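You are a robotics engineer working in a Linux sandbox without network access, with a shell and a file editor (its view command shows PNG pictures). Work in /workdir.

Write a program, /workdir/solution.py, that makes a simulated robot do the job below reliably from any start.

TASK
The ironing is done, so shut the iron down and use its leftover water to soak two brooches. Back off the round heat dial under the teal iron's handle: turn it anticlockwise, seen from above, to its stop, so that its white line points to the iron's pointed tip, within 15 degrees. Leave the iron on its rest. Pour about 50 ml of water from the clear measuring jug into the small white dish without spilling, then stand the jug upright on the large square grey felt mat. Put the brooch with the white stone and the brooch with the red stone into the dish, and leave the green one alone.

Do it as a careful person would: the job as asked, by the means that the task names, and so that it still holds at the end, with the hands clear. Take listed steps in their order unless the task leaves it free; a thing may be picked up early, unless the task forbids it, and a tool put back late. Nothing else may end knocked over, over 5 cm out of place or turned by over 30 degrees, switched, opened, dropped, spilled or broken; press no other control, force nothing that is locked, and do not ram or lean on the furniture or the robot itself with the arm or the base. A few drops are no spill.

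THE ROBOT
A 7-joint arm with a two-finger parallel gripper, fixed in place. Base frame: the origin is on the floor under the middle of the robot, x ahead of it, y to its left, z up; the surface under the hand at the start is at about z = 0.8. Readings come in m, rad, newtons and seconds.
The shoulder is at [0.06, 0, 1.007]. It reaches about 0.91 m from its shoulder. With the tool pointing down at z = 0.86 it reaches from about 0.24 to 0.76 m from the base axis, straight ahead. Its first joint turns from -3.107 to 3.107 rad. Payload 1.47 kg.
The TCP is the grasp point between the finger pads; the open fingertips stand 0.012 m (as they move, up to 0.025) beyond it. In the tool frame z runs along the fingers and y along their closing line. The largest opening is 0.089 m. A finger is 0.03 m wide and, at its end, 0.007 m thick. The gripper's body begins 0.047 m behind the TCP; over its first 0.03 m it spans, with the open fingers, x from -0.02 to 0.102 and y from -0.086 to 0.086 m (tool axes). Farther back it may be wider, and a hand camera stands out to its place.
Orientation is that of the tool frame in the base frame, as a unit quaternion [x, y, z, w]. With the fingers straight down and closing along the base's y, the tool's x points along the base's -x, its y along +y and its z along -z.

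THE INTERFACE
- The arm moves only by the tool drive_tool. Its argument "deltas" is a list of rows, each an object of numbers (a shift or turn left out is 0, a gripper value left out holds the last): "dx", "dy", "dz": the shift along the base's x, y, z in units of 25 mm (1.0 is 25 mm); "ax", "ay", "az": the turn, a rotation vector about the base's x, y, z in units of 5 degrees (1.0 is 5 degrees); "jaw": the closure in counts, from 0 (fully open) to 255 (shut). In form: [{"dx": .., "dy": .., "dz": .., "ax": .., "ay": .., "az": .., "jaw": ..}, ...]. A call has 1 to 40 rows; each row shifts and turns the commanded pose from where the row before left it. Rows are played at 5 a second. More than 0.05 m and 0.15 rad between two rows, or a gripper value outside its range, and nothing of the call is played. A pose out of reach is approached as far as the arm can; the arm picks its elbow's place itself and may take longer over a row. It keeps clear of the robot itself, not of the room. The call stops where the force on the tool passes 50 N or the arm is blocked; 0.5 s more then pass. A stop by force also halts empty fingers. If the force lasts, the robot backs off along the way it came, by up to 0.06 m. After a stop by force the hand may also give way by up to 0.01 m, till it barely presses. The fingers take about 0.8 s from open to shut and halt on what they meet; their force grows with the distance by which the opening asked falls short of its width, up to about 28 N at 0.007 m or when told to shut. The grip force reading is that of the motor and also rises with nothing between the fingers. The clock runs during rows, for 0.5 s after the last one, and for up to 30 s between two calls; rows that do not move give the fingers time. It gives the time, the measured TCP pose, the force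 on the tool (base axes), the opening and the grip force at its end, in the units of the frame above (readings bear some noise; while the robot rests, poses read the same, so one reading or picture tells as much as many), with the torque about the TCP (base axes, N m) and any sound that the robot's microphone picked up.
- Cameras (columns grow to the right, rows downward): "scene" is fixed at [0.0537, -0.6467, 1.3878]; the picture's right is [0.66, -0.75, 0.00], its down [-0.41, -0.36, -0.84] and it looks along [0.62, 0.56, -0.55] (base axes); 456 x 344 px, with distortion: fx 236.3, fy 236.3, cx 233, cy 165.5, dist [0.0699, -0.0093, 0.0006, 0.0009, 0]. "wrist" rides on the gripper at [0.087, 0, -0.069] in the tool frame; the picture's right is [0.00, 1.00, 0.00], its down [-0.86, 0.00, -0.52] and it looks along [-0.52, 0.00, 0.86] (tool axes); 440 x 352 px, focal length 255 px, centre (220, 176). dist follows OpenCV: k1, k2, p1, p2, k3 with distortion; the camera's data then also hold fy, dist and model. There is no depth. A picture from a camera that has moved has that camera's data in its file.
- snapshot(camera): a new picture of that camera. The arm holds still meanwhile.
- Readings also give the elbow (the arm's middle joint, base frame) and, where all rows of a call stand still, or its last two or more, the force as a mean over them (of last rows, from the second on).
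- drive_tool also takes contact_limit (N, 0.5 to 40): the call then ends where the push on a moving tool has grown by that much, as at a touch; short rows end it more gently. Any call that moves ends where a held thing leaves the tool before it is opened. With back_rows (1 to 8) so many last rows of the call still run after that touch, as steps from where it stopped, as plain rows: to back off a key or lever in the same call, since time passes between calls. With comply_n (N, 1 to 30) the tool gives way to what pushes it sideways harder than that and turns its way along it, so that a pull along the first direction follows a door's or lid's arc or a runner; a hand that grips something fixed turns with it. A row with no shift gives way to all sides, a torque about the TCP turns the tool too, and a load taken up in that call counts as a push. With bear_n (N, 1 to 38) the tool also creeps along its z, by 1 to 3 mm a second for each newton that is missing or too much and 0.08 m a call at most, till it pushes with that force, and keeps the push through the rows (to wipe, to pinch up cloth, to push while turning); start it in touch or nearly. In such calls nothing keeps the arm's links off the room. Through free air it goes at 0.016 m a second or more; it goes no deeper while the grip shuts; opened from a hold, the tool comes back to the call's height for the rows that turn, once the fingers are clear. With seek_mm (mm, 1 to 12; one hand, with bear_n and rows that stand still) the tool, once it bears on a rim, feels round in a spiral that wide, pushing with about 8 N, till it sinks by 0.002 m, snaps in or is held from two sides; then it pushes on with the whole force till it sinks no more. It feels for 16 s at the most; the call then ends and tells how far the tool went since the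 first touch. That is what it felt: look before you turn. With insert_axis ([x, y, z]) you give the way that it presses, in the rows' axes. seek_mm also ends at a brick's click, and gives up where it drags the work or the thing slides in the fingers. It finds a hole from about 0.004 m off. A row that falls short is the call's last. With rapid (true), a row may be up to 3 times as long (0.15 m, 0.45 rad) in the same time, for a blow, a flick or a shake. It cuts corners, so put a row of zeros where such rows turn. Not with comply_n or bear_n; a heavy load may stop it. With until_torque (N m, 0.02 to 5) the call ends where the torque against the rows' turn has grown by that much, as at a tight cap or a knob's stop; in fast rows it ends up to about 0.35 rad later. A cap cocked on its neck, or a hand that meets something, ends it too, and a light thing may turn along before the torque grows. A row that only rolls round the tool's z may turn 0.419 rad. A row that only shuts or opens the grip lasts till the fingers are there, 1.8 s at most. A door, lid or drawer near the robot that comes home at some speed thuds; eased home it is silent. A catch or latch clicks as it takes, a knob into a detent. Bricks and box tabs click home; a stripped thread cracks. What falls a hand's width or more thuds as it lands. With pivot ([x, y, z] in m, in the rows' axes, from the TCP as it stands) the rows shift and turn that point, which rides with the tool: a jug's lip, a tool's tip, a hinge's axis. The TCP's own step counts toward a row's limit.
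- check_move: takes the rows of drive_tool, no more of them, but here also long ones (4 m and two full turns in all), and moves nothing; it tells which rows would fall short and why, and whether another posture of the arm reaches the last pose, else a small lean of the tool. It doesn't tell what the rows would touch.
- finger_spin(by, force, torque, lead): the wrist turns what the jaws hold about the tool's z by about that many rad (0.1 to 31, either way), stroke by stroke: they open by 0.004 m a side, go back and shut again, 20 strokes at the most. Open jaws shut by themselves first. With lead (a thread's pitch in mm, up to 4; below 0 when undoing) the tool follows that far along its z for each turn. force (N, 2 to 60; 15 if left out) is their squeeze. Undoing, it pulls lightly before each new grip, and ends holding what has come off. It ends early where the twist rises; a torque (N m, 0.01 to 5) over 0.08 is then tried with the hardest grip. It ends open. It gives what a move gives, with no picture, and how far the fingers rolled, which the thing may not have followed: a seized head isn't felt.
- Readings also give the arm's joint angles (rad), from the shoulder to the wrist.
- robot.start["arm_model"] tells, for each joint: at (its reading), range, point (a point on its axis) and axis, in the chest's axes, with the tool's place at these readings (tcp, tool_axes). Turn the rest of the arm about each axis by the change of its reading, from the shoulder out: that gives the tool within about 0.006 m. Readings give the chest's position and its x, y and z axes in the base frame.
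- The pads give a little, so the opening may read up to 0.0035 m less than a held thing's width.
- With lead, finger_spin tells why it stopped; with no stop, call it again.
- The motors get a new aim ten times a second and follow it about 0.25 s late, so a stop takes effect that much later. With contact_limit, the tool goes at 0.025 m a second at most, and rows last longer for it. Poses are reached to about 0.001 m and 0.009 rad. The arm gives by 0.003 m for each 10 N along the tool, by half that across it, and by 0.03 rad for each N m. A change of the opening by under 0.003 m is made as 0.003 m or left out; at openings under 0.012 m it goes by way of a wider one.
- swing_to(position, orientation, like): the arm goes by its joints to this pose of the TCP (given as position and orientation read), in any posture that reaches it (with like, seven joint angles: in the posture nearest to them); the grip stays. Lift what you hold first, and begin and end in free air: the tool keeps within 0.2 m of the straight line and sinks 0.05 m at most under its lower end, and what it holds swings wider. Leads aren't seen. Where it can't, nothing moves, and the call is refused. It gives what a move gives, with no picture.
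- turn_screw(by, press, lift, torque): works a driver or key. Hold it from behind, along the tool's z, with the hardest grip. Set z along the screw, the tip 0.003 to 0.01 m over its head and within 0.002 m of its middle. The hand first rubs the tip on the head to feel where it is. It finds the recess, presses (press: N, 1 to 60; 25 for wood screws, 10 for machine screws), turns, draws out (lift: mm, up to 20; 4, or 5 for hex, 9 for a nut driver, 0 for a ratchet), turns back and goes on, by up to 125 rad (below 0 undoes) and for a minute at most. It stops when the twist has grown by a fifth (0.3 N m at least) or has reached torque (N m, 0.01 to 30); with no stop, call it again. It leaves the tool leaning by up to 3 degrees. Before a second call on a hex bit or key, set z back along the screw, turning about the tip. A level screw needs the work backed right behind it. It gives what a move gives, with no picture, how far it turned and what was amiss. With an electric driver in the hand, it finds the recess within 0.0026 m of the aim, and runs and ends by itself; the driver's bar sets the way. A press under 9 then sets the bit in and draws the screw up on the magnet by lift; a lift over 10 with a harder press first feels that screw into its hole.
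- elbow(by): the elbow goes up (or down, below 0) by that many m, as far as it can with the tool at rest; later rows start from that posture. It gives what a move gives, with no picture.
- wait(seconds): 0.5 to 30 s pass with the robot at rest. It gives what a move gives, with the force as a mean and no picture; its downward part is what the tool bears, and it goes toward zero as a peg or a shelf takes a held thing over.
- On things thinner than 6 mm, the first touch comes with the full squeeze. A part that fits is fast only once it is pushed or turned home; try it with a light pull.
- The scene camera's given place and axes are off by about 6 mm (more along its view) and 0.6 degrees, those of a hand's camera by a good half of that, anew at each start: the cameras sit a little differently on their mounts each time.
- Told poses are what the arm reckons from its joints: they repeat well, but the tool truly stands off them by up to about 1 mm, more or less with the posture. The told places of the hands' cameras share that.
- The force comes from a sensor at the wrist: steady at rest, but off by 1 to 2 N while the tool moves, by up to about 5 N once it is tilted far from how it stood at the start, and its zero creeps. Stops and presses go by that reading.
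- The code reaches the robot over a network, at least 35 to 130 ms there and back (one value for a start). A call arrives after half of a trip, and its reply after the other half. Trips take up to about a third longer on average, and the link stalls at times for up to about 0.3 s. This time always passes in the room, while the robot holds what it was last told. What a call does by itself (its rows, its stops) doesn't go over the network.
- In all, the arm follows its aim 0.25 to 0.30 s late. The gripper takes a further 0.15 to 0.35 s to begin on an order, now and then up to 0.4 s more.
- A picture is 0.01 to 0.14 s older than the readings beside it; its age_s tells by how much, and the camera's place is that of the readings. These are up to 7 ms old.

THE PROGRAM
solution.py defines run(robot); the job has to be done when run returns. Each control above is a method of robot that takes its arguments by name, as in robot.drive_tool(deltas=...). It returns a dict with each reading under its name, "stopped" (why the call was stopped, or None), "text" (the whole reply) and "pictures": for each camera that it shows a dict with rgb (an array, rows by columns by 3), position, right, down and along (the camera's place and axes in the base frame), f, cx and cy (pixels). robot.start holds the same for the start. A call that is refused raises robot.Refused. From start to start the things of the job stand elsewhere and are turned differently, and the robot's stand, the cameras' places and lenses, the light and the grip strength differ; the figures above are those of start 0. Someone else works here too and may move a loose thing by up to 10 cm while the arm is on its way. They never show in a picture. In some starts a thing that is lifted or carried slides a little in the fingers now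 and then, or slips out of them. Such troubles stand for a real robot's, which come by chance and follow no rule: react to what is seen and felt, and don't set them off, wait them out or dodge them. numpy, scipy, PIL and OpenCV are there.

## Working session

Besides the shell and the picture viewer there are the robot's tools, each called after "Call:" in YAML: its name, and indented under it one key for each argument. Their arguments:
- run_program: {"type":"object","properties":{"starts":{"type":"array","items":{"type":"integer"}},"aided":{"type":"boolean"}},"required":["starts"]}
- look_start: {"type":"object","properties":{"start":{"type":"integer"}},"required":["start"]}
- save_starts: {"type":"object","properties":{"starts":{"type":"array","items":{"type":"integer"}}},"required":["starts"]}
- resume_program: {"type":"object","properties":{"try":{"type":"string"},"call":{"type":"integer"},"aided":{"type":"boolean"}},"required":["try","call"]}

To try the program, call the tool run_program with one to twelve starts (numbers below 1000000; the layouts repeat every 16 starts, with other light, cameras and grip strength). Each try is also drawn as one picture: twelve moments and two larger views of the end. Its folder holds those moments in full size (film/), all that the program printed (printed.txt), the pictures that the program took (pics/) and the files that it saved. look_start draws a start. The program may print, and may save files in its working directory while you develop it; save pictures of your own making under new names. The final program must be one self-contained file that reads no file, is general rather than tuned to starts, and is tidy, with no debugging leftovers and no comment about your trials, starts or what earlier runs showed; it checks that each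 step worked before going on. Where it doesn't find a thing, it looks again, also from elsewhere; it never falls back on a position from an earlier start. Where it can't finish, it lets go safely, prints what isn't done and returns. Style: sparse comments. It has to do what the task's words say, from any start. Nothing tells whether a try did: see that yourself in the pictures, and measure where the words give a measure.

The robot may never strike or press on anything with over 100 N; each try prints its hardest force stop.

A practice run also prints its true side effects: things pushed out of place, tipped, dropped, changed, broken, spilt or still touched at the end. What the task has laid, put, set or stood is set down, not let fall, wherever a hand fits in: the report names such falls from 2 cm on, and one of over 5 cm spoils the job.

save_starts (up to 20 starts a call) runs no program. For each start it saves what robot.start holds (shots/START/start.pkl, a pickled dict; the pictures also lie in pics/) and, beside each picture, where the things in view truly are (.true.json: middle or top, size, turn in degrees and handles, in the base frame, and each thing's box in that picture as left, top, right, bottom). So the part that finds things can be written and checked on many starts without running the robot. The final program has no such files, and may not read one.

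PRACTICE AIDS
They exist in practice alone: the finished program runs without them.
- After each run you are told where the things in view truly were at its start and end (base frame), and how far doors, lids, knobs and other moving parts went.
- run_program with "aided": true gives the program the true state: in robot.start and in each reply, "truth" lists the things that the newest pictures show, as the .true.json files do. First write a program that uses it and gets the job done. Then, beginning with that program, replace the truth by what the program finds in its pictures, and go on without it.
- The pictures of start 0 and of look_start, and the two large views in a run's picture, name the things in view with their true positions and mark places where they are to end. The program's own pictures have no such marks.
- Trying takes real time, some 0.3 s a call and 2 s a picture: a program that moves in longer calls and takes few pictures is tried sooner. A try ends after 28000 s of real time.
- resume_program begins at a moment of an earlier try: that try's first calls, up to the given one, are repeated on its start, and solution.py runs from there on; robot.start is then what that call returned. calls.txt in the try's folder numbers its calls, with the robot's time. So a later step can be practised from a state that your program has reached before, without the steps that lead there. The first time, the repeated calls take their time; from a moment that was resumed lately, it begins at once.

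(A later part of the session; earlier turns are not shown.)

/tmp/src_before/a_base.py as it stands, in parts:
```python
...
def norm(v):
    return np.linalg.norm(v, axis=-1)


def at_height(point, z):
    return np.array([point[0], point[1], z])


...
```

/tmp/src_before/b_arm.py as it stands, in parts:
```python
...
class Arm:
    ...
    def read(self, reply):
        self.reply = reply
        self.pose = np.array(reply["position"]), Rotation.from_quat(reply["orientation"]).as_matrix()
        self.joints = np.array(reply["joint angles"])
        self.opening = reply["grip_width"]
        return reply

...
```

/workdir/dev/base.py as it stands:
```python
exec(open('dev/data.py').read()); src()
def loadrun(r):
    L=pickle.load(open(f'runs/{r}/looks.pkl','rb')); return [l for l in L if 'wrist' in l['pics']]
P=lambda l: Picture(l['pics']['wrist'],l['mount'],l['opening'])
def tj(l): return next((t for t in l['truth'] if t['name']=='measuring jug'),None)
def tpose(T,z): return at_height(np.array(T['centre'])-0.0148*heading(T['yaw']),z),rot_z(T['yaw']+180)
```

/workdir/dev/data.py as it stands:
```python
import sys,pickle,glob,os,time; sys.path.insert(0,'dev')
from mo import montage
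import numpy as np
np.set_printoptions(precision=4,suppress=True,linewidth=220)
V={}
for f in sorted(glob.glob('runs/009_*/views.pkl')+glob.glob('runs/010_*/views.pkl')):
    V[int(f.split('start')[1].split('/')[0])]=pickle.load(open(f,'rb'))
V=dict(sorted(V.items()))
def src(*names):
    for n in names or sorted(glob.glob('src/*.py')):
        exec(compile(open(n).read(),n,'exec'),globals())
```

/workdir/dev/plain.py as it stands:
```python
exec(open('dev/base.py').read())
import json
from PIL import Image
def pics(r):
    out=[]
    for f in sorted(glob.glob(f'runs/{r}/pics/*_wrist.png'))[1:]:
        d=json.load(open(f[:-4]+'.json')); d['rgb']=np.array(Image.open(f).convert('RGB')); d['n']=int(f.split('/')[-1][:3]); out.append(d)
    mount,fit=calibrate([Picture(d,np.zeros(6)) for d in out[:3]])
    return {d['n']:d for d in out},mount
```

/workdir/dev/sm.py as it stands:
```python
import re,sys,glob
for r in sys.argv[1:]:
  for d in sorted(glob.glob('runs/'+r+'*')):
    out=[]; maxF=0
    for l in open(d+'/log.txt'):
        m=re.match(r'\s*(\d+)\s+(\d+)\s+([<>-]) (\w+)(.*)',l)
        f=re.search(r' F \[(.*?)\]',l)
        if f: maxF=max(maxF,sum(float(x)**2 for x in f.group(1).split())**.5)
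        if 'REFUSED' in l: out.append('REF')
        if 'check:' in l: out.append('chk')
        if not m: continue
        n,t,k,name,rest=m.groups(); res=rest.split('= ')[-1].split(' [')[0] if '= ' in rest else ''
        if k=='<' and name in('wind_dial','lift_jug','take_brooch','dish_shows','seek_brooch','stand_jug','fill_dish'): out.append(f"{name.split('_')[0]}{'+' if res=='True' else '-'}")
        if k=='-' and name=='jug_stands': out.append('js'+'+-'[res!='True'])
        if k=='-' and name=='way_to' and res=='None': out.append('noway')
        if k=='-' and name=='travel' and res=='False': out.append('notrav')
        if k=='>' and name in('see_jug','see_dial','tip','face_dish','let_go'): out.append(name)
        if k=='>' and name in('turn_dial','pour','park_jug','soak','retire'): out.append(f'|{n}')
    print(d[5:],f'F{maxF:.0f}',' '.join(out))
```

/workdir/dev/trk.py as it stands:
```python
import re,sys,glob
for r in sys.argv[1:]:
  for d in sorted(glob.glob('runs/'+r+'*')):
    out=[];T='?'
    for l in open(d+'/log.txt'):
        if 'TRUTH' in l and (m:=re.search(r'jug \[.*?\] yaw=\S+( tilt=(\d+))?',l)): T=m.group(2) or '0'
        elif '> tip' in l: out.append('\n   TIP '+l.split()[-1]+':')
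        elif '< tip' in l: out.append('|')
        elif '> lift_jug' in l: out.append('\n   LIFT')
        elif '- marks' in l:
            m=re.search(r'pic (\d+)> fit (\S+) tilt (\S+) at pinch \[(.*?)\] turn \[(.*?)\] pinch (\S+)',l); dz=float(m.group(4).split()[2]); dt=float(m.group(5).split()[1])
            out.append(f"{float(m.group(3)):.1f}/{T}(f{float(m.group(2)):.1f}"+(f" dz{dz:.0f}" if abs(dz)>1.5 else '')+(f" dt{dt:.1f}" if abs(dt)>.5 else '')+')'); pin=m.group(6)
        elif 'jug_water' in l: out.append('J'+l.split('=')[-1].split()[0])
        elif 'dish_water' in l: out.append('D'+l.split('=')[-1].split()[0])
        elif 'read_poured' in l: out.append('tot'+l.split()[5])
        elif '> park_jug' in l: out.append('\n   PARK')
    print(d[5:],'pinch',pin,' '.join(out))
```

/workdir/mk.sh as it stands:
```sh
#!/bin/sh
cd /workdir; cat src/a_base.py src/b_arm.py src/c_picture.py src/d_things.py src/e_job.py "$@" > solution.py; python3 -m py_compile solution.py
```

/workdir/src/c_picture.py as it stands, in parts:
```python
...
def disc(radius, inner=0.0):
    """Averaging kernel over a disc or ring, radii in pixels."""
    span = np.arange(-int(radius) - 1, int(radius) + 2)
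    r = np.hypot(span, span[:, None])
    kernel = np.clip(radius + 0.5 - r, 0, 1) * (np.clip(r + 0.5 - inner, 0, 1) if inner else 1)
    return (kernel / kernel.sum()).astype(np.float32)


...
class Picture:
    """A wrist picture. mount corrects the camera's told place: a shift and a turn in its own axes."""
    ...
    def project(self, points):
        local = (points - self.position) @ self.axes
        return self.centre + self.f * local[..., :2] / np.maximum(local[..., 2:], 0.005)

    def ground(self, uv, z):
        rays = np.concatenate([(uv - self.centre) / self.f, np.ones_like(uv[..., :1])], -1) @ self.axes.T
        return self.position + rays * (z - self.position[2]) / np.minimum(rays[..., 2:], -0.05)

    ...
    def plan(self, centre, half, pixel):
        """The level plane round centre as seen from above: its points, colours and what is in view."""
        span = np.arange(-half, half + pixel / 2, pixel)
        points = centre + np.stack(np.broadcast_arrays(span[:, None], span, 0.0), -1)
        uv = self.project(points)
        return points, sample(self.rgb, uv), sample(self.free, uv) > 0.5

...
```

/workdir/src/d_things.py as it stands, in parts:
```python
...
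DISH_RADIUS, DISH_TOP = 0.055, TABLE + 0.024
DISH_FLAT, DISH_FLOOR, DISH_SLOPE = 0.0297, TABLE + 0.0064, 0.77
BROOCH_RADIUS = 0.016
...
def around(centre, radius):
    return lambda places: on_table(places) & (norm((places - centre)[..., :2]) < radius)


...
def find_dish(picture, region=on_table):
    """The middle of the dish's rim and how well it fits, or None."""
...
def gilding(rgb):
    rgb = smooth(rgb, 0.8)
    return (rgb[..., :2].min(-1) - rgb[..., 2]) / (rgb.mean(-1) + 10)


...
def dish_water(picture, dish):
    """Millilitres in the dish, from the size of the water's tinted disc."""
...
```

Call:
run_program:
  starts: [118,54,214,230,246,262,278,294,210,291,268,273]
  aided: true

```text
start 118: the program ran to its end; ended at 347 s after 176 calls; force stops 0; side effects: none; picture: runs/032_start118/film.png
truly, at the start (base frame, m): iron heat dial middle [0.665, 0.24, 0.885], turned to 170.0 degrees (shut 0.0, open 270.0); measuring jug middle [0.659, 0.402, 0.872], turned -3.0 degrees; trinket dish middle [0.254, 0.297, 0.812], turned -76.0 degrees; pressing mat top [0.717, -0.125, 0.811], turned -90.0 degrees; hijab brooch middle [0.687, 0.075, 0.817], turned -90.0 degrees; hijab brooch middle [0.517, 0.095, 0.817], turned -90.0 degrees
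truly, at the end (base frame, m): iron heat dial middle [0.662, 0.24, 0.885], turned to 0.7 degrees (shut 0.0, open 270.0); measuring jug middle [0.558, -0.21, 0.884], turned -180.0 degrees; trinket dish middle [0.254, 0.299, 0.812], turned -73.0 degrees; iron middle [0.648, 0.24, 0.882], turned 0.0 degrees
truly, parts that move: iron heat dial turns from 0 (shut) to 270 (open) degrees: 170 at the start, 0 to 170.5 on the way, 0.7 at the end; water spray trigger turns from 0 (shut) to 20 (open) degrees: -0 at the start, -0 to -0 on the way, -0 at the end; left table drawer slides from 0 (shut) to 300 (open) mm: 0 at the start, 0 to 0 on the way, 0 at the end; middle table drawer slides from 0 (shut) to 300 (open) mm: 0 at the start, 0 to 0 on the way, 0 at the end
calls 176 time 346.8 poured [25, 45]

start 54: the program ran to its end; ended at 412 s after 194 calls; force stops 0; side effects: none; picture: runs/032_start54/film.png
truly, at the start (base frame, m): iron heat dial middle [0.665, 0.24, 0.885], turned to 170.0 degrees (shut 0.0, open 270.0); measuring jug middle [0.659, 0.402, 0.872], turned -3.0 degrees; trinket dish middle [0.254, 0.297, 0.812], turned -76.0 degrees; pressing mat top [0.717, -0.125, 0.811], turned -90.0 degrees; hijab brooch middle [0.687, 0.075, 0.817], turned -90.0 degrees; hijab brooch middle [0.517, 0.095, 0.817], turned -90.0 degrees
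truly, at the end (base frame, m): iron heat dial middle [0.664, 0.239, 0.885], turned to 0.5 degrees (shut 0.0, open 270.0); measuring jug middle [0.581, -0.213, 0.884], turned 6.0 degrees; trinket dish middle [0.254, 0.298, 0.812], turned -74.0 degrees; iron middle [0.649, 0.239, 0.882], turned 0.0 degrees
truly, parts that move: iron heat dial turns from 0 (shut) to 270 (open) degrees: 170 at the start, 0 to 171 on the way, 0.5 at the end; water spray trigger turns from 0 (shut) to 20 (open) degrees: -0 at the start, -0 to -0 on the way, -0 at the end; left table drawer slides from 0 (shut) to 300 (open) mm: 0 at the start, 0 to 0 on the way, 0 at the end
calls 194 time 412.0 poured [23, 40, 49]

start 214: the program ran to its end; ended at 412 s after 199 calls; force stops 0; side effects: none; picture: runs/032_start214/film.png
truly, at the start (base frame, m): iron heat dial middle [0.665, 0.24, 0.885], turned to 170.0 degrees (shut 0.0, open 270.0); measuring jug middle [0.659, 0.402, 0.872], turned -3.0 degrees; trinket dish middle [0.254, 0.297, 0.812], turned -76.0 degrees; pressing mat top [0.717, -0.125, 0.811], turned -90.0 degrees; hijab brooch middle [0.687, 0.075, 0.817], turned -90.0 degrees; hijab brooch middle [0.517, 0.095, 0.817], turned -90.0 degrees; iron middle [0.65, 0.24, 0.882], turned 0.0 degrees; iron rest middle [0.65, 0.24, 0.803], turned -90.0 degrees
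truly, at the end (base frame, m): iron heat dial middle [0.664, 0.24, 0.885], turned to 0.4 degrees (shut 0.0, open 270.0); measuring jug middle [0.586, -0.212, 0.884], turned 3.0 degrees; trinket dish middle [0.254, 0.297, 0.812], turned -76.0 degrees; iron middle [0.649, 0.24, 0.882], turned 0.0 degrees
truly, parts that move: iron heat dial turns from 0 (shut) to 270 (open) degrees: 170 at the start, 0 to 170.1 on the way, 0.4 at the end; water spray trigger turns from 0 (shut) to 20 (open) degrees: -0 at the start, -0 to -0 on the way, -0 at the end; left table drawer slides from 0 (shut) to 300 (open) mm: 0 at the start, 0 to 0 on the way, 0 at the end
calls 199 time 411.5 poured [37, 49]

start 230: the program ran to its end; ended at 374 s after 198 calls; force stops 0; side effects: none; picture: runs/032_start230/film.png
truly, at the start (base frame, m): iron heat dial middle [0.665, 0.24, 0.885], turned to 170.0 degrees (shut 0.0, open 270.0); measuring jug middle [0.659, 0.402, 0.872], turned -3.0 degrees; trinket dish middle [0.254, 0.297, 0.812], turned -76.0 degrees; pressing mat top [0.717, -0.125, 0.811], turned -90.0 degrees; hijab brooch middle [0.687, 0.075, 0.817], turned -90.0 degrees; hijab brooch middle [0.517, 0.095, 0.817], turned -90.0 degrees; iron middle [0.65, 0.24, 0.882], turned 0.0 degrees; iron rest middle [0.65, 0.24, 0.803], turned -90.0 degrees
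truly, at the end (base frame, m): iron heat dial middle [0.664, 0.239, 0.885], turned to 0.4 degrees (shut 0.0, open 270.0); measuring jug middle [0.559, -0.213, 0.884], turned 178.0 degrees; trinket dish middle [0.254, 0.298, 0.812], turned -75.0 degrees; pressing mat top [0.717, -0.125, 0.811], turned -90.0 degrees; iron middle [0.649, 0.239, 0.882], turned 0.0 degrees
truly, parts that move: iron heat dial turns from 0 (shut) to 270 (open) degrees: 170 at the start, 0.4 to 170.1 on the way, 0.4 at the end; water spray trigger turns from 0 (shut) to 20 (open) degrees: -0 at the start, -0 to -0 on the way, -0 at the end
calls 198 time 374.2 poured [32, 47]

start 246: the program ran to its end; ended at 345 s after 175 calls; force stops 0; side effects: none; picture: runs/032_start246/film.png
truly, at the start (base frame, m): iron heat dial middle [0.665, 0.24, 0.885], turned to 170.0 degrees (shut 0.0, open 270.0); measuring jug middle [0.659, 0.402, 0.872], turned -3.0 degrees; trinket dish middle [0.254, 0.297, 0.812], turned -76.0 degrees; pressing mat top [0.717, -0.125, 0.811], turned -90.0 degrees; hijab brooch middle [0.687, 0.075, 0.817], turned -90.0 degrees; hijab brooch middle [0.517, 0.095, 0.817], turned -90.0 degrees; iron middle [0.65, 0.24, 0.882], turned 0.0 degrees; iron rest middle [0.65, 0.24, 0.803], turned -90.0 degrees
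truly, at the end (base frame, m): iron heat dial middle [0.664, 0.24, 0.885], turned to 0.5 degrees (shut 0.0, open 270.0); measuring jug middle [0.552, -0.211, 0.884], turned 179.0 degrees; trinket dish middle [0.254, 0.297, 0.812], turned -76.0 degrees; iron middle [0.649, 0.239, 0.882], turned 0.0 degrees
truly, parts that move: iron heat dial turns from 0 (shut) to 270 (open) degrees: 170 at the start, 0 to 170.1 on the way, 0.5 at the end; water spray trigger turns from 0 (shut) to 20 (open) degrees: -0 at the start, -0 to -0 on the way, -0 at the end
calls 175 time 345.1 poured [47]

start 262: the program ran to its end; ended at 340 s after 176 calls; force stops 0; side effects: none; picture: runs/032_start262/film.png
truly, at the start (base frame, m): iron heat dial middle [0.665, 0.24, 0.885], turned to 170.0 degrees (shut 0.0, open 270.0); measuring jug middle [0.659, 0.402, 0.872], turned -3.0 degrees; trinket dish middle [0.254, 0.297, 0.812], turned -76.0 degrees; pressing mat top [0.717, -0.125, 0.811], turned -90.0 degrees; hijab brooch middle [0.687, 0.075, 0.817], turned -90.0 degrees; hijab brooch middle [0.517, 0.095, 0.817], turned -90.0 degrees
truly, at the end (base frame, m): iron heat dial middle [0.664, 0.24, 0.885], turned to 0.5 degrees (shut 0.0, open 270.0); measuring jug middle [0.555, -0.211, 0.884], turned -179.0 degrees; trinket dish middle [0.255, 0.297, 0.812], turned -77.0 degrees; pressing mat top [0.717, -0.125, 0.811], turned -90.0 degrees; iron middle [0.649, 0.239, 0.882], turned 0.0 degrees
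truly, parts that move: iron heat dial turns from 0 (shut) to 270 (open) degrees: 170 at the start, 0 to 170.1 on the way, 0.5 at the end; water spray trigger turns from 0 (shut) to 20 (open) degrees: -0 at the start, -0 to -0 on the way, -0 at the end
calls 176 time 339.8 poured [32, 49]

start 278: the program ran to its end; ended at 375 s after 186 calls; force stops 0; side effects: none; picture: runs/032_start278/film.png
truly, at the start (base frame, m): iron heat dial middle [0.665, 0.24, 0.885], turned to 170.0 degrees (shut 0.0, open 270.0); measuring jug middle [0.659, 0.402, 0.872], turned -3.0 degrees; trinket dish middle [0.254, 0.297, 0.812], turned -76.0 degrees; pressing mat top [0.717, -0.125, 0.811], turned -90.0 degrees; hijab brooch middle [0.517, 0.095, 0.817], turned -90.0 degrees; iron middle [0.65, 0.24, 0.882], turned 0.0 degrees; iron rest middle [0.65, 0.24, 0.803], turned -90.0 degrees
truly, at the end (base frame, m): iron heat dial middle [0.663, 0.24, 0.885], turned to 0.3 degrees (shut 0.0, open 270.0); measuring jug middle [0.557, -0.213, 0.884], turned 179.0 degrees; trinket dish middle [0.254, 0.298, 0.812], turned -73.0 degrees; iron middle [0.649, 0.24, 0.882], turned 0.0 degrees
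truly, parts that move: iron heat dial turns from 0 (shut) to 270 (open) degrees: 170 at the start, 0 to 170.1 on the way, 0.3 at the end; water spray trigger turns from 0 (shut) to 20 (open) degrees: -0 at the start, -0 to -0 on the way, -0 at the end; left table drawer slides from 0 (shut) to 300 (open) mm: 0 at the start, 0 to 0 on the way, 0 at the end; middle table drawer slides from 0 (shut) to 300 (open) mm: 0 at the start, 0 to 0 on the way, 0 at the end
calls 186 time 374.9 poured [29, 43, 48]

start 294: the program ran to its end; ended at 406 s after 209 calls; force stops 0; side effects: none; picture: runs/032_start294/film.png
truly, at the start (base frame, m): iron heat dial middle [0.665, 0.24, 0.885], turned to 170.0 degrees (shut 0.0, open 270.0); measuring jug middle [0.659, 0.402, 0.872], turned -3.0 degrees; trinket dish middle [0.254, 0.297, 0.812], turned -76.0 degrees; pressing mat top [0.717, -0.125, 0.811], turned -90.0 degrees; hijab brooch middle [0.687, 0.075, 0.817], turned -90.0 degrees; hijab brooch middle [0.517, 0.095, 0.817], turned -90.0 degrees; pressing mat middle [0.717, -0.125, 0.806], turned -90.0 degrees
truly, at the end (base frame, m): iron heat dial middle [0.663, 0.24, 0.885], turned to 0.7 degrees (shut 0.0, open 270.0); measuring jug middle [0.585, -0.211, 0.884], turned 10.0 degrees; trinket dish middle [0.254, 0.297, 0.812], turned -76.0 degrees; iron middle [0.649, 0.24, 0.882], turned 0.0 degrees
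truly, parts that move: iron heat dial turns from 0 (shut) to 270 (open) degrees: 170 at the start, 0 to 170.1 on the way, 0.7 at the end; water spray trigger turns from 0 (shut) to 20 (open) degrees: -0 at the start, -0 to -0 on the way, -0 at the end; left table drawer slides from 0 (shut) to 300 (open) mm: 0 at the start, 0 to 0 on the way, 0 at the end
calls 209 time 405.8 poured [30, 43, 44, 48]

start 210: the program ran to its end; ended at 321 s after 163 calls; force stops 0; side effects: none; picture: runs/032_start210/film.png
truly, at the start (base frame, m): iron heat dial middle [0.665, 0.29, 0.885], turned to 170.0 degrees (shut 0.0, open 270.0); measuring jug middle [0.557, 0.487, 0.872], turned -48.0 degrees; trinket dish middle [0.347, 0.315, 0.812], turned -156.0 degrees; pressing mat top [0.681, -0.11, 0.811], turned -90.0 degrees; hijab brooch middle [0.651, 0.09, 0.817], turned -90.0 degrees; hijab brooch middle [0.481, 0.11, 0.817], turned -90.0 degrees; pressing mat middle [0.681, -0.11, 0.806], turned -90.0 degrees; hijab brooch middle [0.711, -0.17, 0.817], turned -90.0 degrees
truly, at the end (base frame, m): iron heat dial middle [0.664, 0.29, 0.885], turned to 0.6 degrees (shut 0.0, open 270.0); measuring jug middle [0.516, -0.199, 0.884], turned 180.0 degrees; trinket dish middle [0.347, 0.315, 0.812], turned -156.0 degrees; pressing mat top [0.681, -0.11, 0.811], turned -90.0 degrees
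truly, parts that move: iron heat dial turns from 0 (shut) to 270 (open) degrees: 170 at the start, 0 to 170.4 on the way, 0.6 at the end; water spray trigger turns from 0 (shut) to 20 (open) degrees: -0 at the start, -0 to -0 on the way, -0 at the end
calls 163 time 320.8 poured [26, 38, 45]

start 291: the program ran to its end; ended at 302 s after 162 calls; force stops 0; side effects: none; picture: runs/032_start291/film.png
truly, at the start (base frame, m): iron heat dial middle [0.665, 0.19, 0.885], turned to 170.0 degrees (shut 0.0, open 270.0); measuring jug middle [0.562, 0.376, 0.872], turned -167.0 degrees; trinket dish middle [0.297, -0.014, 0.812], turned 147.0 degrees; pressing mat top [0.692, -0.21, 0.811], turned -90.0 degrees; hijab brooch middle [0.662, -0.01, 0.817], turned -90.0 degrees; hijab brooch middle [0.492, 0.01, 0.817], turned -90.0 degrees; iron middle [0.65, 0.19, 0.882], turned 0.0 degrees; iron rest middle [0.65, 0.19, 0.803], turned -90.0 degrees
truly, at the end (base frame, m): iron heat dial middle [0.664, 0.189, 0.885], turned to 0.2 degrees (shut 0.0, open 270.0); measuring jug middle [0.542, -0.317, 0.884], turned -101.0 degrees; trinket dish middle [0.298, -0.013, 0.812], turned 149.0 degrees; pressing mat top [0.692, -0.21, 0.811], turned -90.0 degrees; iron middle [0.649, 0.189, 0.882], turned 0.0 degrees; iron rest middle [0.65, 0.19, 0.803], turned -90.0 degrees
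truly, parts that move: iron heat dial turns from 0 (shut) to 270 (open) degrees: 170 at the start, 0 to 170.4 on the way, 0.2 at the end; water spray trigger turns from 0 (shut) to 20 (open) degrees: -0 at the start, -0 to -0 on the way, -0 at the end; middle table drawer slides from 0 (shut) to 300 (open) mm: 0 at the start, 0 to 0 on the way, 0 at the end
calls 162 time 301.9 poured [28, 45]

start 268: the program ran to its end; ended at 285 s after 145 calls; force stops 0; side effects: none; picture: runs/032_start268/film.png
truly, at the start (base frame, m): iron heat dial middle [0.665, 0.19, 0.885], turned to 170.0 degrees (shut 0.0, open 270.0); measuring jug middle [0.596, 0.406, 0.872], turned -158.0 degrees; trinket dish middle [0.286, 0.164, 0.812], turned 52.0 degrees; pressing mat top [0.717, -0.173, 0.811], turned -90.0 degrees; hijab brooch middle [0.687, 0.027, 0.817], turned -90.0 degrees; hijab brooch middle [0.517, 0.047, 0.817], turned -90.0 degrees
truly, at the end (base frame, m): iron heat dial middle [0.663, 0.19, 0.885], turned to 0.6 degrees (shut 0.0, open 270.0); measuring jug middle [0.568, -0.277, 0.884], turned -100.0 degrees; trinket dish middle [0.286, 0.164, 0.812], turned 52.0 degrees; pressing mat top [0.717, -0.173, 0.811], turned -90.0 degrees; iron middle [0.648, 0.19, 0.882], turned 0.0 degrees; iron rest middle [0.649, 0.19, 0.803], turned -90.0 degrees
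truly, parts that move: iron heat dial turns from 0 (shut) to 270 (open) degrees: 170 at the start, 0 to 170.3 on the way, 0.6 at the end; water spray trigger turns from 0 (shut) to 20 (open) degrees: -0 at the start, -0 to -0 on the way, -0 at the end; left table drawer slides from 0 (shut) to 300 (open) mm: 0 at the start, 0 to 0 on the way, 0 at the end; middle table drawer slides from 0 (shut) to 300 (open) mm: 0 at the start, 0 to 0 on the way, 0 at the end
calls 145 time 285.4 poured [40, 52]

start 273: the program ran to its end; ended at 424 s after 228 calls; force stops 0; side effects: none; picture: runs/032_start273/film.png
truly, at the start (base frame, m): iron heat dial middle [0.665, 0.29, 0.885], turned to 170.0 degrees (shut 0.0, open 270.0); measuring jug middle [0.589, 0.497, 0.872], turned -30.0 degrees; trinket dish middle [0.262, 0.321, 0.812], turned 173.0 degrees; pressing mat top [0.717, -0.097, 0.811], turned -90.0 degrees; hijab brooch middle [0.687, 0.103, 0.817], turned -90.0 degrees; hijab brooch middle [0.517, 0.123, 0.817], turned -90.0 degrees; pressing mat middle [0.717, -0.097, 0.806], turned -90.0 degrees; hijab brooch middle [0.747, -0.157, 0.817], turned -90.0 degrees
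truly, at the end (base frame, m): iron heat dial middle [0.663, 0.29, 0.885], turned to 0.4 degrees (shut 0.0, open 270.0); measuring jug middle [0.561, -0.203, 0.884], turned -110.0 degrees; trinket dish middle [0.263, 0.321, 0.812], turned 174.0 degrees; pressing mat top [0.717, -0.097, 0.811], turned -90.0 degrees
truly, parts that move: iron heat dial turns from 0 (shut) to 270 (open) degrees: 170 at the start, 0 to 170.2 on the way, 0.4 at the end; water spray trigger turns from 0 (shut) to 20 (open) degrees: -0 at the start, -0 to -0 on the way, -0 at the end
calls 228 time 423.9 poured [21, 42, 42, 42, 45]
```

```bash
cd /workdir && OMP_NUM_THREADS=1 python3 dev/verify.py 032 | cut -c1-170; python3 dev/trk.py 032_start118 032_start246 032_start273 032_start294 032_start214 | cut -c1-230; python3 dev/sm.py 032 | cut -c1-250
```

```text
118 [176 calls 346.8 s] 124:0/0.0 139:25/0.0 141:25/0.0 156:45/0.0 186:44/2.4 191:60/1.2 205:61/2.7 210:67/2.5 calls 176 time 346.8 poured [25, 45]
210 [163 calls 320.8 s] 89:0/0.0 104:26/0.0 107:26/0.0 122:38/0.0 124:37/0.0 141:45/0.0 171:44/2.3 177:60/1.2 190:59/2.8 196:66/2.4 calls 163 time 320.8 poured [26, 38, 4
214 [199 calls 411.5 s] 123:0/0.0 140:37/0.0 142:37/0.0 159:49/0.0 210:49/2.5 215:65/1.3 228:67/2.7 235:72/2.5 calls 199 time 411.5 poured [37, 49]
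230 [198 calls 374.2 s] 144:0/0.0 161:32/0.0 163:32/0.0 179:47/0.0 210:45/2.4 216:62/1.2 229:62/3.0 234:68/2.4 calls 198 time 374.2 poured [32, 47]
246 [175 calls 345.1 s] 121:0/0.0 140:47/0.0 185:49/2.1 190:62/1.2 203:63/2.6 210:69/2.4 calls 175 time 345.1 poured [47]
262 [176 calls 339.8 s] 122:0/0.0 139:32/9.2 141:32/9.2 156:49/0.0 186:48/2.6 191:64/1.2 205:63/3.0 210:70/2.5 calls 176 time 339.8 poured [32, 49]
268 [145 calls 285.4 s] 86:0/0.0 104:40/0.0 106:40/0.0 123:52/0.0 152:51/2.6 157:67/1.2 171:68/2.8 176:74/2.4 calls 145 time 285.4 poured [40, 52]
273 [228 calls 423.9 s] 88:0/0.0 106:21/0.0 108:21/0.0 125:42/0.0 128:42/0.0 132:42/0.0 142:42/0.0 147:42/0.0 150:42/0.0 154:43/0.0 159:42/0.0 162:42/0.0 165:42/0.0 181:4
278 [186 calls 374.9 s] 121:0/0.0 136:29/0.0 138:29/0.0 153:43/0.0 155:43/0.0 169:48/0.0 197:47/2.2 203:64/1.1 216:64/2.6 221:71/2.4 calls 186 time 374.9 poured [29, 43, 
291 [162 calls 301.9 s] 85:0/0.0 105:29/0.0 107:28/0.0 124:45/0.0 155:44/2.5 161:59/1.2 164:64/1.3 188:60/2.7 194:66/2.5 calls 162 time 301.9 poured [28, 45]
294 [209 calls 405.8 s] 122:0/0.0 140:30/0.0 142:30/0.0 157:43/0.0 159:43/0.0 174:44/0.0 176:44/0.0 190:48/0.0 223:47/2.4 229:64/1.3 242:64/2.7 248:70/2.5 calls 209 time 
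54 [194 calls 412.0 s] 124:0/0.0 139:23/0.0 141:23/0.0 156:40/0.0 158:40/0.0 177:49/0.0 207:48/2.2 213:65/1.2 226:66/2.4 231:72/2.4 calls 194 time 412.0 poured [23, 40, 4
032_start118 pinch 150 J360.7 0.0/0(f0.9) -0.0/0(f1.0) 
   LIFT -1.3/0(f1.0 dz3 dt-1.2) J349 0.1/1(f1.0) J364 0.0/0(f1.0) 0.0/0(f1.8) 
   LIFT 1.4/2(f2.0 dt1.2) J364 0.1/0(f1.5) 
   TIP 57.42: 51.2/51(f1.6) 56.0/56(f1.3) 57.2/57(f1.4) 57.5/57(f1.4) 57.5/57(f1.5) | 0.1/0(f1.4) D24.53 0.1/0(f1.5) D24.89 tot111> 
   TIP 58.38: 52.2/52(f1.5) 56.8/57(f1.4) 58.3/58(f1.4) 58.3/58(f1.3) 58.3/58(f1.4) | -0.2/0(f1.5) D45.25 tot126> 
   PARK -0.0/0(f2.6)
032_start246 pinch 151 J309.2 0.0/0(f1.1) -0.0/0(f1.8) 
   LIFT -0.3/1(f1.6 dz2) J310.8 -0.1/1(f1.7) J309.2 0.0/0(f1.5) 0.0/0(f2.6) 
   LIFT 1.2/2(f3.1 dt1.1) J307.5 -0.0/0(f2.7) 
   TIP 60.09: 54.0/54(f2.6) 58.5/59(f2.5) 59.8/60(f2.5) 59.8/60(f2.5) 60.2/60(f2.5) 60.2/60(f2.5) 60.2/60(f2.5) | 0.1/0(f2.7) D46.63 tot111> 
   PARK 0.2/0(f3.7)
032_start273 pinch 141 J369 0.0/0(f1.9) -0.0/0(f2.5) 
   LIFT 0.3/0(f2.6) J360.7 -0.2/0(f2.5) 
   TIP 57.19: 51.8/52(f2.3 dz-4 dt0.8) 55.9/56(f2.4) 56.8/57(f2.4) 57.0/57(f2.4) 57.0/57(f2.3) 57.0/57(f2.4) | 1.0/2(f2.4 dz-3 dt1.2) D21.4 1.0/2(f2.4) D21.06 tot82> 
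   TIP 58: 51.8/52(f2.4) 56.5/57(f2.4) 57.7/58(f2.4) 57.9/58(f2.4) 57.9/58(f2.5) 57.9/58(f2.5) | 2.4/4(f2.1 dz-10 dt2.4) D42.09 2.5/4(f2.2) D41.65 tot99> 0.9/1(f2.2 dz-3 dt0.7) J327.4 0.0/0(f0.9) -0.0/0(f2.2) 
   LIFT 1.3/2(f2.2 dt1.0) 0.1/0(f2.2) D42.09 0.1/0(f2.2) D42.09 tot132> 
   TIP 57.66: 49.8/50(f2.2 dz-2 dt-1.7) 56.2/56(f2.2) 57.2/57(f2.1) 57.4/57(f2.2) 57.4/57(f2.2) 57.4/57(f2.2) | 0.3/0(f2.1) D42.09 0.4/0(f2.1) D41.65 tot149> 
   TIP 57.96: 52.0/52(f2.2 dz-5) 56.4/57(f2.3) 57.8/58(f2.2) 57.8/58(f2.3) 57.8/58(f2.3) | -0.0/0(f2.2) D44.79 tot164> 
   PARK 0.3/1(f2.3)
032_start294 pinch 138 J315.8 0.0/0(f0.9) -0.0/0(f1.4) 
   LIFT 0.9/0(f1.1 dz4 dt1.0) J301 0.3/1(f1.3) J320.7 0.0/0(f1.1) -0.0/0(f2.2) 
   LIFT 1.0/2(f2.3 dz-3 dt0.7) J302.6 0.0/1(f2.5) 
   TIP 59.48: 53.2/53(f2.2) 58.0/58(f2.1) 59.2/59(f2.1) 59.6/60(f2.1) 59.6/60(f2.1) 59.6/60(f2.1) | 0.1/1(f2.5) D30.48 0.2/1(f2.5) D30.1 tot111> 
   TIP 60.25: 54.0/54(f2.2) 58.8/59(f2.1) 60.1/60(f2.1) 60.1/60(f2.1) 60.1/60(f2.1) | 0.2/0(f2.5) D42.99 0.2/0(f2.5) D42.99 tot126> 
   TIP 60.18: 54.1/54(f2.2) 58.4/58(f2.1) 60.0/60(f2.1) 60.0/60(f2.1) 60.0/60(f2.1) | 0.1/0(f2.5) D43.88 0.1/0(f2.6) D43.88 tot141> 
   TIP 60.48: 54.6/55(f2.1) 58.6/59(f2.1) 60.3/59(f2.1) 60.3/59(f2.1) 60.3/59(f2.1) | -0.1/0(f2.5 dz2) D48.03 tot156> 
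   PARK -0.1/0(f1.9)
032_start214 pinch 144 J337.3 0.0/0(f0.9) -0.0/0(f1.4) 
   LIFT -0.2/1(f1.1 dz3) J335.6 0.3/1(f1.2) J332.3 0.0/0(f1.1) -0.0/0(f2.1) 
   LIFT 1.5/2(f2.2 dt1.2) J335.6 0.1/0(f2.4 dz-6) 
   TIP 58.92: 52.9/53(f2.2) 57.2/57(f2.1) 58.6/59(f2.1) 58.8/59(f2.1) 58.9/59(f2.1) 58.9/59(f2.1) | -0.6/1(f2.4 dt-0.7) D36.93 -0.7/1(f2.4) D36.93 tot112> 
   TIP 59.25: 53.2/53(f2.2) 57.5/57(f2.1) 59.0/59(f2.1) 59.3/59(f2.1) 59.2/59(f2.1) 59.2/59(f2.1) | 0.1/0(f2.4) D48.98 tot129> 
   PARK 0.8/1(f1.9 dz-5 dt0.8)
032_start118 F5 |6 see_dial wind+ |48 see_jug js+ js+ lift+ stand+ see_jug js+ js+ lift+ face_dish tip tip fill+ |126 stand+ |140 take+ face_dish dish+ |158 take+ face_dish dish+ |175
032_start210 F7 |6 see_dial wind+ |48 see_jug js+ js+ lift+ face_dish tip tip tip fill+ |113 stand+ |127 take+ face_dish dish+ |145 take+ face_dish dish+ |162
032_start214 F7 |6 see_dial wind+ |48 see_jug js+ js+ lift+ stand+ see_jug js+ js+ lift+ face_dish tip tip fill+ |129 noway noway stand+ |144 take- seek+ take- take+ face_dish dish+ |180 take+ face_dish dish+ |198
032_start230 F7 |6 see_dial wind+ |46 see_jug js+ js+ lift- see_jug js+ js+ lift+ stand+ see_jug js+ js+ lift+ face_dish tip tip fill+ |147 stand+ |161 take+ face_dish dish+ |180 take+ face_dish dish+ |197
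032_start246 F5 |6 see_dial wind+ |46 see_jug js+ js+ lift+ stand+ see_jug js+ js+ lift+ face_dish tip fill+ |111 stand+ |125 take- take- take+ face_dish dish+ |156 take+ face_dish dish+ |174
032_start262 F5 |6 see_dial wind+ |46 see_jug js+ js+ lift+ stand+ see_jug js+ js+ lift+ face_dish tip tip fill+ |126 stand+ |140 take+ face_dish dish+ |158 take+ face_dish dish+ |175
032_start268 F6 |6 see_dial wind+ |46 see_jug js+ js+ lift+ face_dish tip tip fill+ |97 stand+ |109 take+ face_dish dish+ |127 take+ face_dish dish+ |144
032_start273 F5 |6 see_dial wind+ |48 see_jug js+ js+ lift+ face_dish tip tip fill- stand+ see_jug js+ js+ lift+ face_dish tip tip fill+ |164 noway stand+ |178 take- take- take+ face_dish dish+ |210 take+ face_dish dish+ |227
032_start278 F6 |6 see_dial wind+ |46 see_jug js+ js+ lift+ stand+ see_jug js+ js+ lift+ face_dish tip tip tip fill+ |138 js+ stand+ |150 take+ face_dish dish+ |168 take+ face_dish dish+ |185
032_start291 F6 |6 see_dial wind+ |46 see_jug js+ js+ lift+ face_dish tip tip fill+ |99 stand+ |113 take+ face_dish dish+ |131 take- take- take+ face_dish dish+ |161
032_start294 F5 |6 see_dial wind+ |48 see_jug js+ js+ lift+ stand+ see_jug js+ js+ lift+ face_dish tip tip tip tip fill+ |156 noway noway stand+ |171 take+ face_dish dish+ |190 take+ face_dish dish+ |208
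032_start54 F6 |6 see_dial wind+ |46 see_jug js+ js+ lift+ stand+ see_jug js+ js+ lift+ face_dish tip tip tip fill+ |144 noway noway stand+ |157 take+ face_dish dish+ |176 take+ face_dish dish+ |193
```

View /workdir/out/a.png

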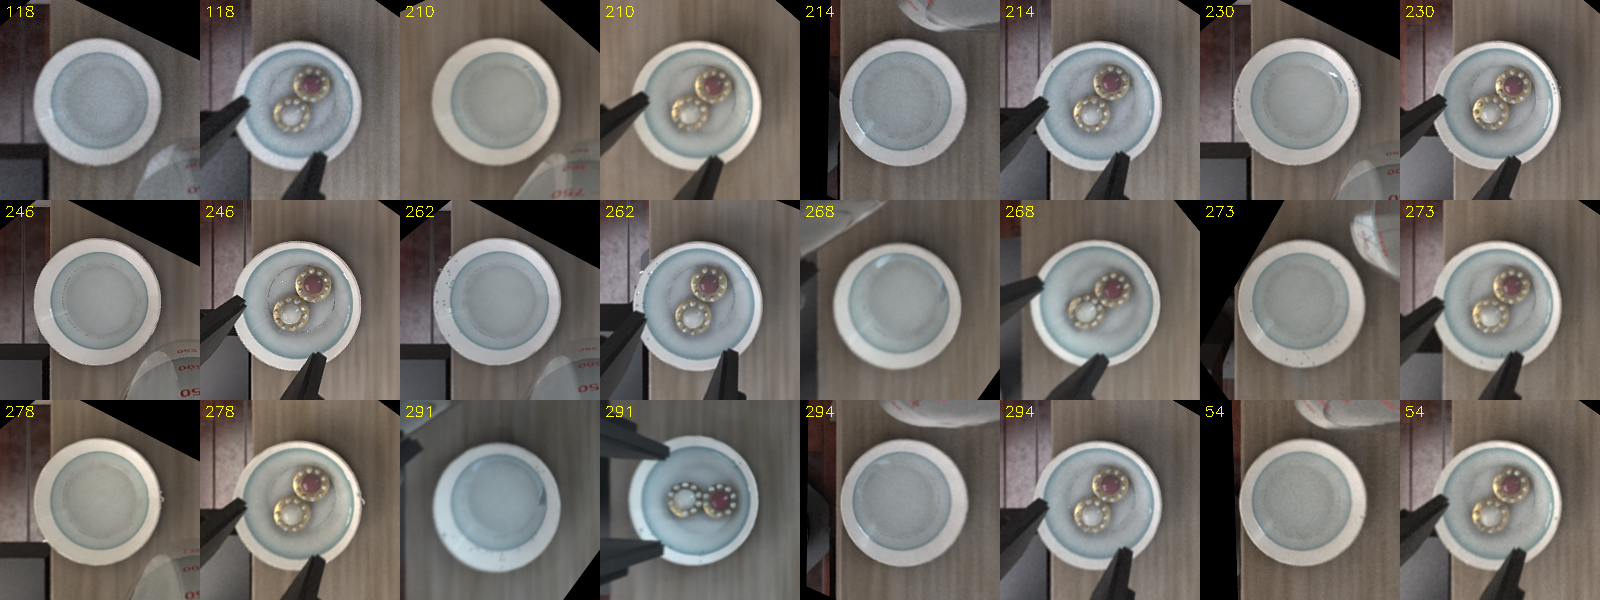

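```bash
cd /workdir && cat > /tmp/l.py <<'E'
exec(open('dev/base.py').read())
import re
def load(picture, dish, R):
    points, rgb, seen = picture.plan(at_height(dish, DISH_FLOOR + 0.006), 0.07, 0.001)
    floor = seen & (norm((picture.ground(picture.project(points), DISH_TOP) - dish)[..., :2]) < 0.046) & (norm((points-dish)[...,:2])<R)
    gold = gilding(rgb)
    covered = np.uint8(floor & (gold > np.median(gold[floor]) + 0.04))
    covered = ndimage.binary_fill_holes(cv2.morphologyEx(covered, cv2.MORPH_CLOSE, np.uint8(disc(3) > 0)))
    covered = ndimage.binary_opening(covered, disc(7) > 0)
    return 1e-6 * covered.sum() / (np.pi * BROOCH_RADIUS ** 2)
Rs=(1,0.043,0.041,0.039)
res={1:[],2:[]}
for d in sorted(glob.glob('runs/0*/log.txt')):
    r=d.split('/')[1]
    if int(r[:3])<19: continue
    t=open(d).read()
    try: L={l['n']:l for l in loadrun(r)}
    except Exception: continue
    for c,n,x,y,ok in re.findall(r'> dish_shows (\d)\n.*find_dish <pic (\d+)> fn = \(\[\s*(\S+)\s+(\S+).*\n.*< dish_shows = (\w+)',t):
        if ok=='True': res[int(c)].append([load(P(L[int(n)]),np.array([float(x),float(y),DISH_TOP]),R) for R in Rs])
for c in res: print(c,len(res[c]),np.min(res[c],0),np.median(res[c],0),np.max(res[c],0))
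rows=pickle.load(open('out/wet.pkl','rb')); o=[]
for r,n,v,data,mount,free,dish in rows:
    if v>40:
        p=Picture(data,mount); p.free=np.float32(free); o.append([load(p,dish,R) for R in Rs])
print(0,len(o),np.max(o,0))
# views from above of a wet dish without brooches
for r in ('030_start233','032_start273','018_start54','019_start70','019_start64','019_start67'):
    for l in loadrun(r):
        if l['dish'] is None or l['hold'] is not None or l['n']<90: continue
        p=P(l)
        if norm(p.position-l['dish'])<.4 and (f:=find_dish(p,around(l['dish'],.05))) and 38<(w:=dish_water(p,f[0]))<56: print(r,l['n'],round(w),np.round([load(p,f[0],R) for R in Rs],1),end='; ')
E
python3 /tmp/l.py; echo; awk '/> lift_jug/{c++} c==1' runs/032_start230/log.txt | head -14 | cut -c1-170; for s in 246 273 291 214; do grep -A60 "> soak" runs/032_start$s/log.txt | grep "find_brooches\|take_brooch =\|TRUTH.*brooch" | head -9 | cut -c1-170; echo; done
```

```text
1 5 [1.1477 1.1427 1.1414 1.134 ] [1.1986 1.1688 1.1688 1.1588] [1.267  1.2596 1.2571 1.2571]
2 2 [2.4507 2.3811 2.3761 2.3513] [2.4638 2.4029 2.3935 2.3718] [2.4768 2.4246 2.4109 2.3923]
0 85 [0. 0. 0. 0.]
030_start233 124 44 [0. 0. 0. 0.]; 030_start233 131 43 [0. 0. 0. 0.]; 030_start233 134 43 [0. 0. 0. 0.]; 032_start273 114 42 [0. 0. 0. 0.]; 032_start273 118 40 [0. 0. 0. 0.]; 032_start273 121 42 [0. 0. 0. 0.]; 032_start273 124 43 [0. 0. 0. 0.]; 
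 58   118   > lift_jug <pic 58>
 59   120      wait 0 [0.6591 0.3473 0.9278] F [-0.06 -0.05  0.  ] T [-0.01  0.01  0.  ] w=0.0297 0.1  
 60   122      drive_tool 2 [0.6601 0.3467 0.9276] F [-0.72  0.4   0.07] T [ 0.07 -0.04  0.08] w=0.006 27.5  
 61   124      drive_tool 10 [0.6592 0.3469 0.9522] F [ 0.1  0.  -5.1] T [-0.28 -0.05  0.01] w=0.006 27.0  
 62   126      wait 0 [0.6591 0.3469 0.9523] F [ 0.03 -0.09 -5.55] T [-0.24 -0.06  0.01] w=0.006 27.6  
 63   126      TRUTH: jug [0.664 0.399 0.897] yaw=-9.0 tilt=1
 63   126    - marks <pic 63> fit 1.26 tilt -1.66 at pinch [  2.    0.6 -24.3] turn [ 0.26 -1.79 -3.66] pinch 105 z 0.1278
 64   130      drive_tool 13 [0.6597 0.3466 0.928 ] F [ 0.1 -0.3 -4.4] T [-0.2  -0.02  0.03] w=0.006 28.0  
 65   131      drive_tool 2 [0.6595 0.3468 0.9279] F [-0.09 -0.47 -0.98] T [ 0.08 -0.03  0.02] w=0.03 0.1  
 65   131   < lift_jug = False [0.4s]
 66   134     drive_tool 10 [0.6469 0.3397 1.0065] F [-0.1 -0.2 -0.2] T [ 0.03 -0.01  0.  ] w=0.03 0.1  
 66   134   > see_jug
 67   136    - travel ([0.6392 0.3659 1.066 ], R(x>80,z[ 0.09  0.51 -0.86])) = True [0.0s]
 68   136      TRUTH: jug [0.665 0.399 0.872] yaw=-8.0 tilt=0
128   259   - find_brooches <pic 128> fn 0.812 = ((white, [0.6883 0.0751 0.812 ], 3.606), (red, [0.5172 0.0923 0.812 ], 2.844)) [0.3s]
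135   272  < take_brooch = False [0.4s]
138   274     TRUTH: brooch [0.781 0.087 0.817] yaw=-95.0 tilt=0
138   274   - find_brooches <pic 138> fn 0.812 = ((white, [0.7837 0.0876 0.812 ], 3.391), (None, [0.574  0.1507 0.812 ], 1.474)) [0.3s]
138   274  < take_brooch = False [0.4s]
141   278   - find_brooches <pic 141> fn 0.812 = ((white, [0.7816 0.0873 0.812 ], 3.626)) [0.3s]
147   288  < take_brooch = True [0.5s]
151   300      TRUTH: brooch [0.255 0.297 0.848] yaw=-46.0 tilt=0
156   309     TRUTH: brooch [0.246 0.286 0.813] yaw=-46.0 tilt=0

182   341   - find_brooches <pic 182> fn 0.812 = ((white, [0.6878 0.1028 0.812 ], 3.62)) [0.3s]
189   353  < take_brooch = False [0.5s]
192   356     TRUTH: brooch [0.738 0.114 0.817] yaw=-78.0 tilt=0
192   356   - find_brooches <pic 192> fn 0.812 = ((white, [0.7395 0.1139 0.812 ], 3.571)) [0.4s]
192   356  < take_brooch = False [0.5s]
195   359   - find_brooches <pic 195> fn 0.812 = ((white, [0.7388 0.1141 0.812 ], 3.597)) [0.4s]
201   369  < take_brooch = True [0.5s]
205   382      TRUTH: brooch [0.26  0.32  0.849] yaw=0.0 tilt=0
210   391     TRUTH: dish [0.262 0.32  0.812] yaw=174.0 tilt=0; brooch [0.254 0.307 0.813] yaw=0.0 tilt=0

117   230   - find_brooches <pic 117> fn 0.812 = ((white, [ 0.6626 -0.0092  0.812 ], 3.632), (red, [0.489 0.01  0.812], 3.441)) [0.3s]
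123   240  < take_brooch = True [0.5s]
126   248      TRUTH: brooch [ 0.299 -0.014  0.849] yaw=-92.0 tilt=9
131   256     TRUTH: brooch [ 0.284 -0.012  0.813] yaw=-92.0 tilt=0
134   260   - find_brooches <pic 134> fn 0.812 = ((red, [0.4926 0.011  0.812 ], 3.591)) [0.3s]
141   272  < take_brooch = False [0.4s]
144   274     TRUTH: brooch [ 0.454 -0.046  0.817] yaw=-89.0 tilt=0
144   274   - find_brooches <pic 144> fn 0.812 = ((red, [ 0.454  -0.0453  0.812 ], 3.524)) [0.3s]
144   274  < take_brooch = False [0.4s]

148   324   - find_brooches <pic 148> fn 0.812 = ((white, [0.6873 0.0763 0.812 ], 3.596)) [0.3s]
155   337  < take_brooch = False [0.4s]
158   340     TRUTH: brooch [0.614 0.015 0.817] yaw=-78.0 tilt=0
158   340   - find_brooches <pic 158> fn 0.812 = () [0.3s]
160   342    - find_brooches <pic 160> fn 0.812 = ((red, [0.5148 0.0962 0.812 ], 3.502)) [0.3s]
162   344    - find_brooches <pic 162> fn 0.812 = ((white, [0.6127 0.0153 0.812 ], 3.593)) [0.3s]
162   344  < take_brooch = False [1.1s]
165   349   - find_brooches <pic 165> fn 0.812 = ((white, [0.6139 0.0162 0.812 ], 3.602), (red, [0.5155 0.0978 0.812 ], 3.511)) [0.4s]
171   360  < take_brooch = True [0.5s]
```

```bash
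cd /workdir && python3 - <<'E'
p='src/d_things.py'; s=open(p).read()
old="""    gold = gilding(rgb)
    covered = np.uint8(floor"""
new="""    floor &= norm((points - dish)[..., :2]) < 0.041
    gold = gilding(rgb)
    covered = np.uint8(floor"""
assert old in s; s=s.replace(old,new); open(p,'w').write(s)
E
./mk.sh; OMP_NUM_THREADS=1 python3 dev/verify.py 032_start262 | cut -c1-170; awk 'length>120' solution.py | wc -l; wc -l solution.py; tail -3 solution.py
```

```text
262 [176 calls 339.8 s] 122:0/0.0 139:32/0.0 141:32/0.0 156:49/0.0 186:48/1.5 191:64/1.2 205:63/1.6 210:70/2.4 calls 176 time 339.8 poured [32, 49]
0
1653 solution.py
            except Exception as further:
                print(f"The hand could not be cleared: {further}")
            return
```

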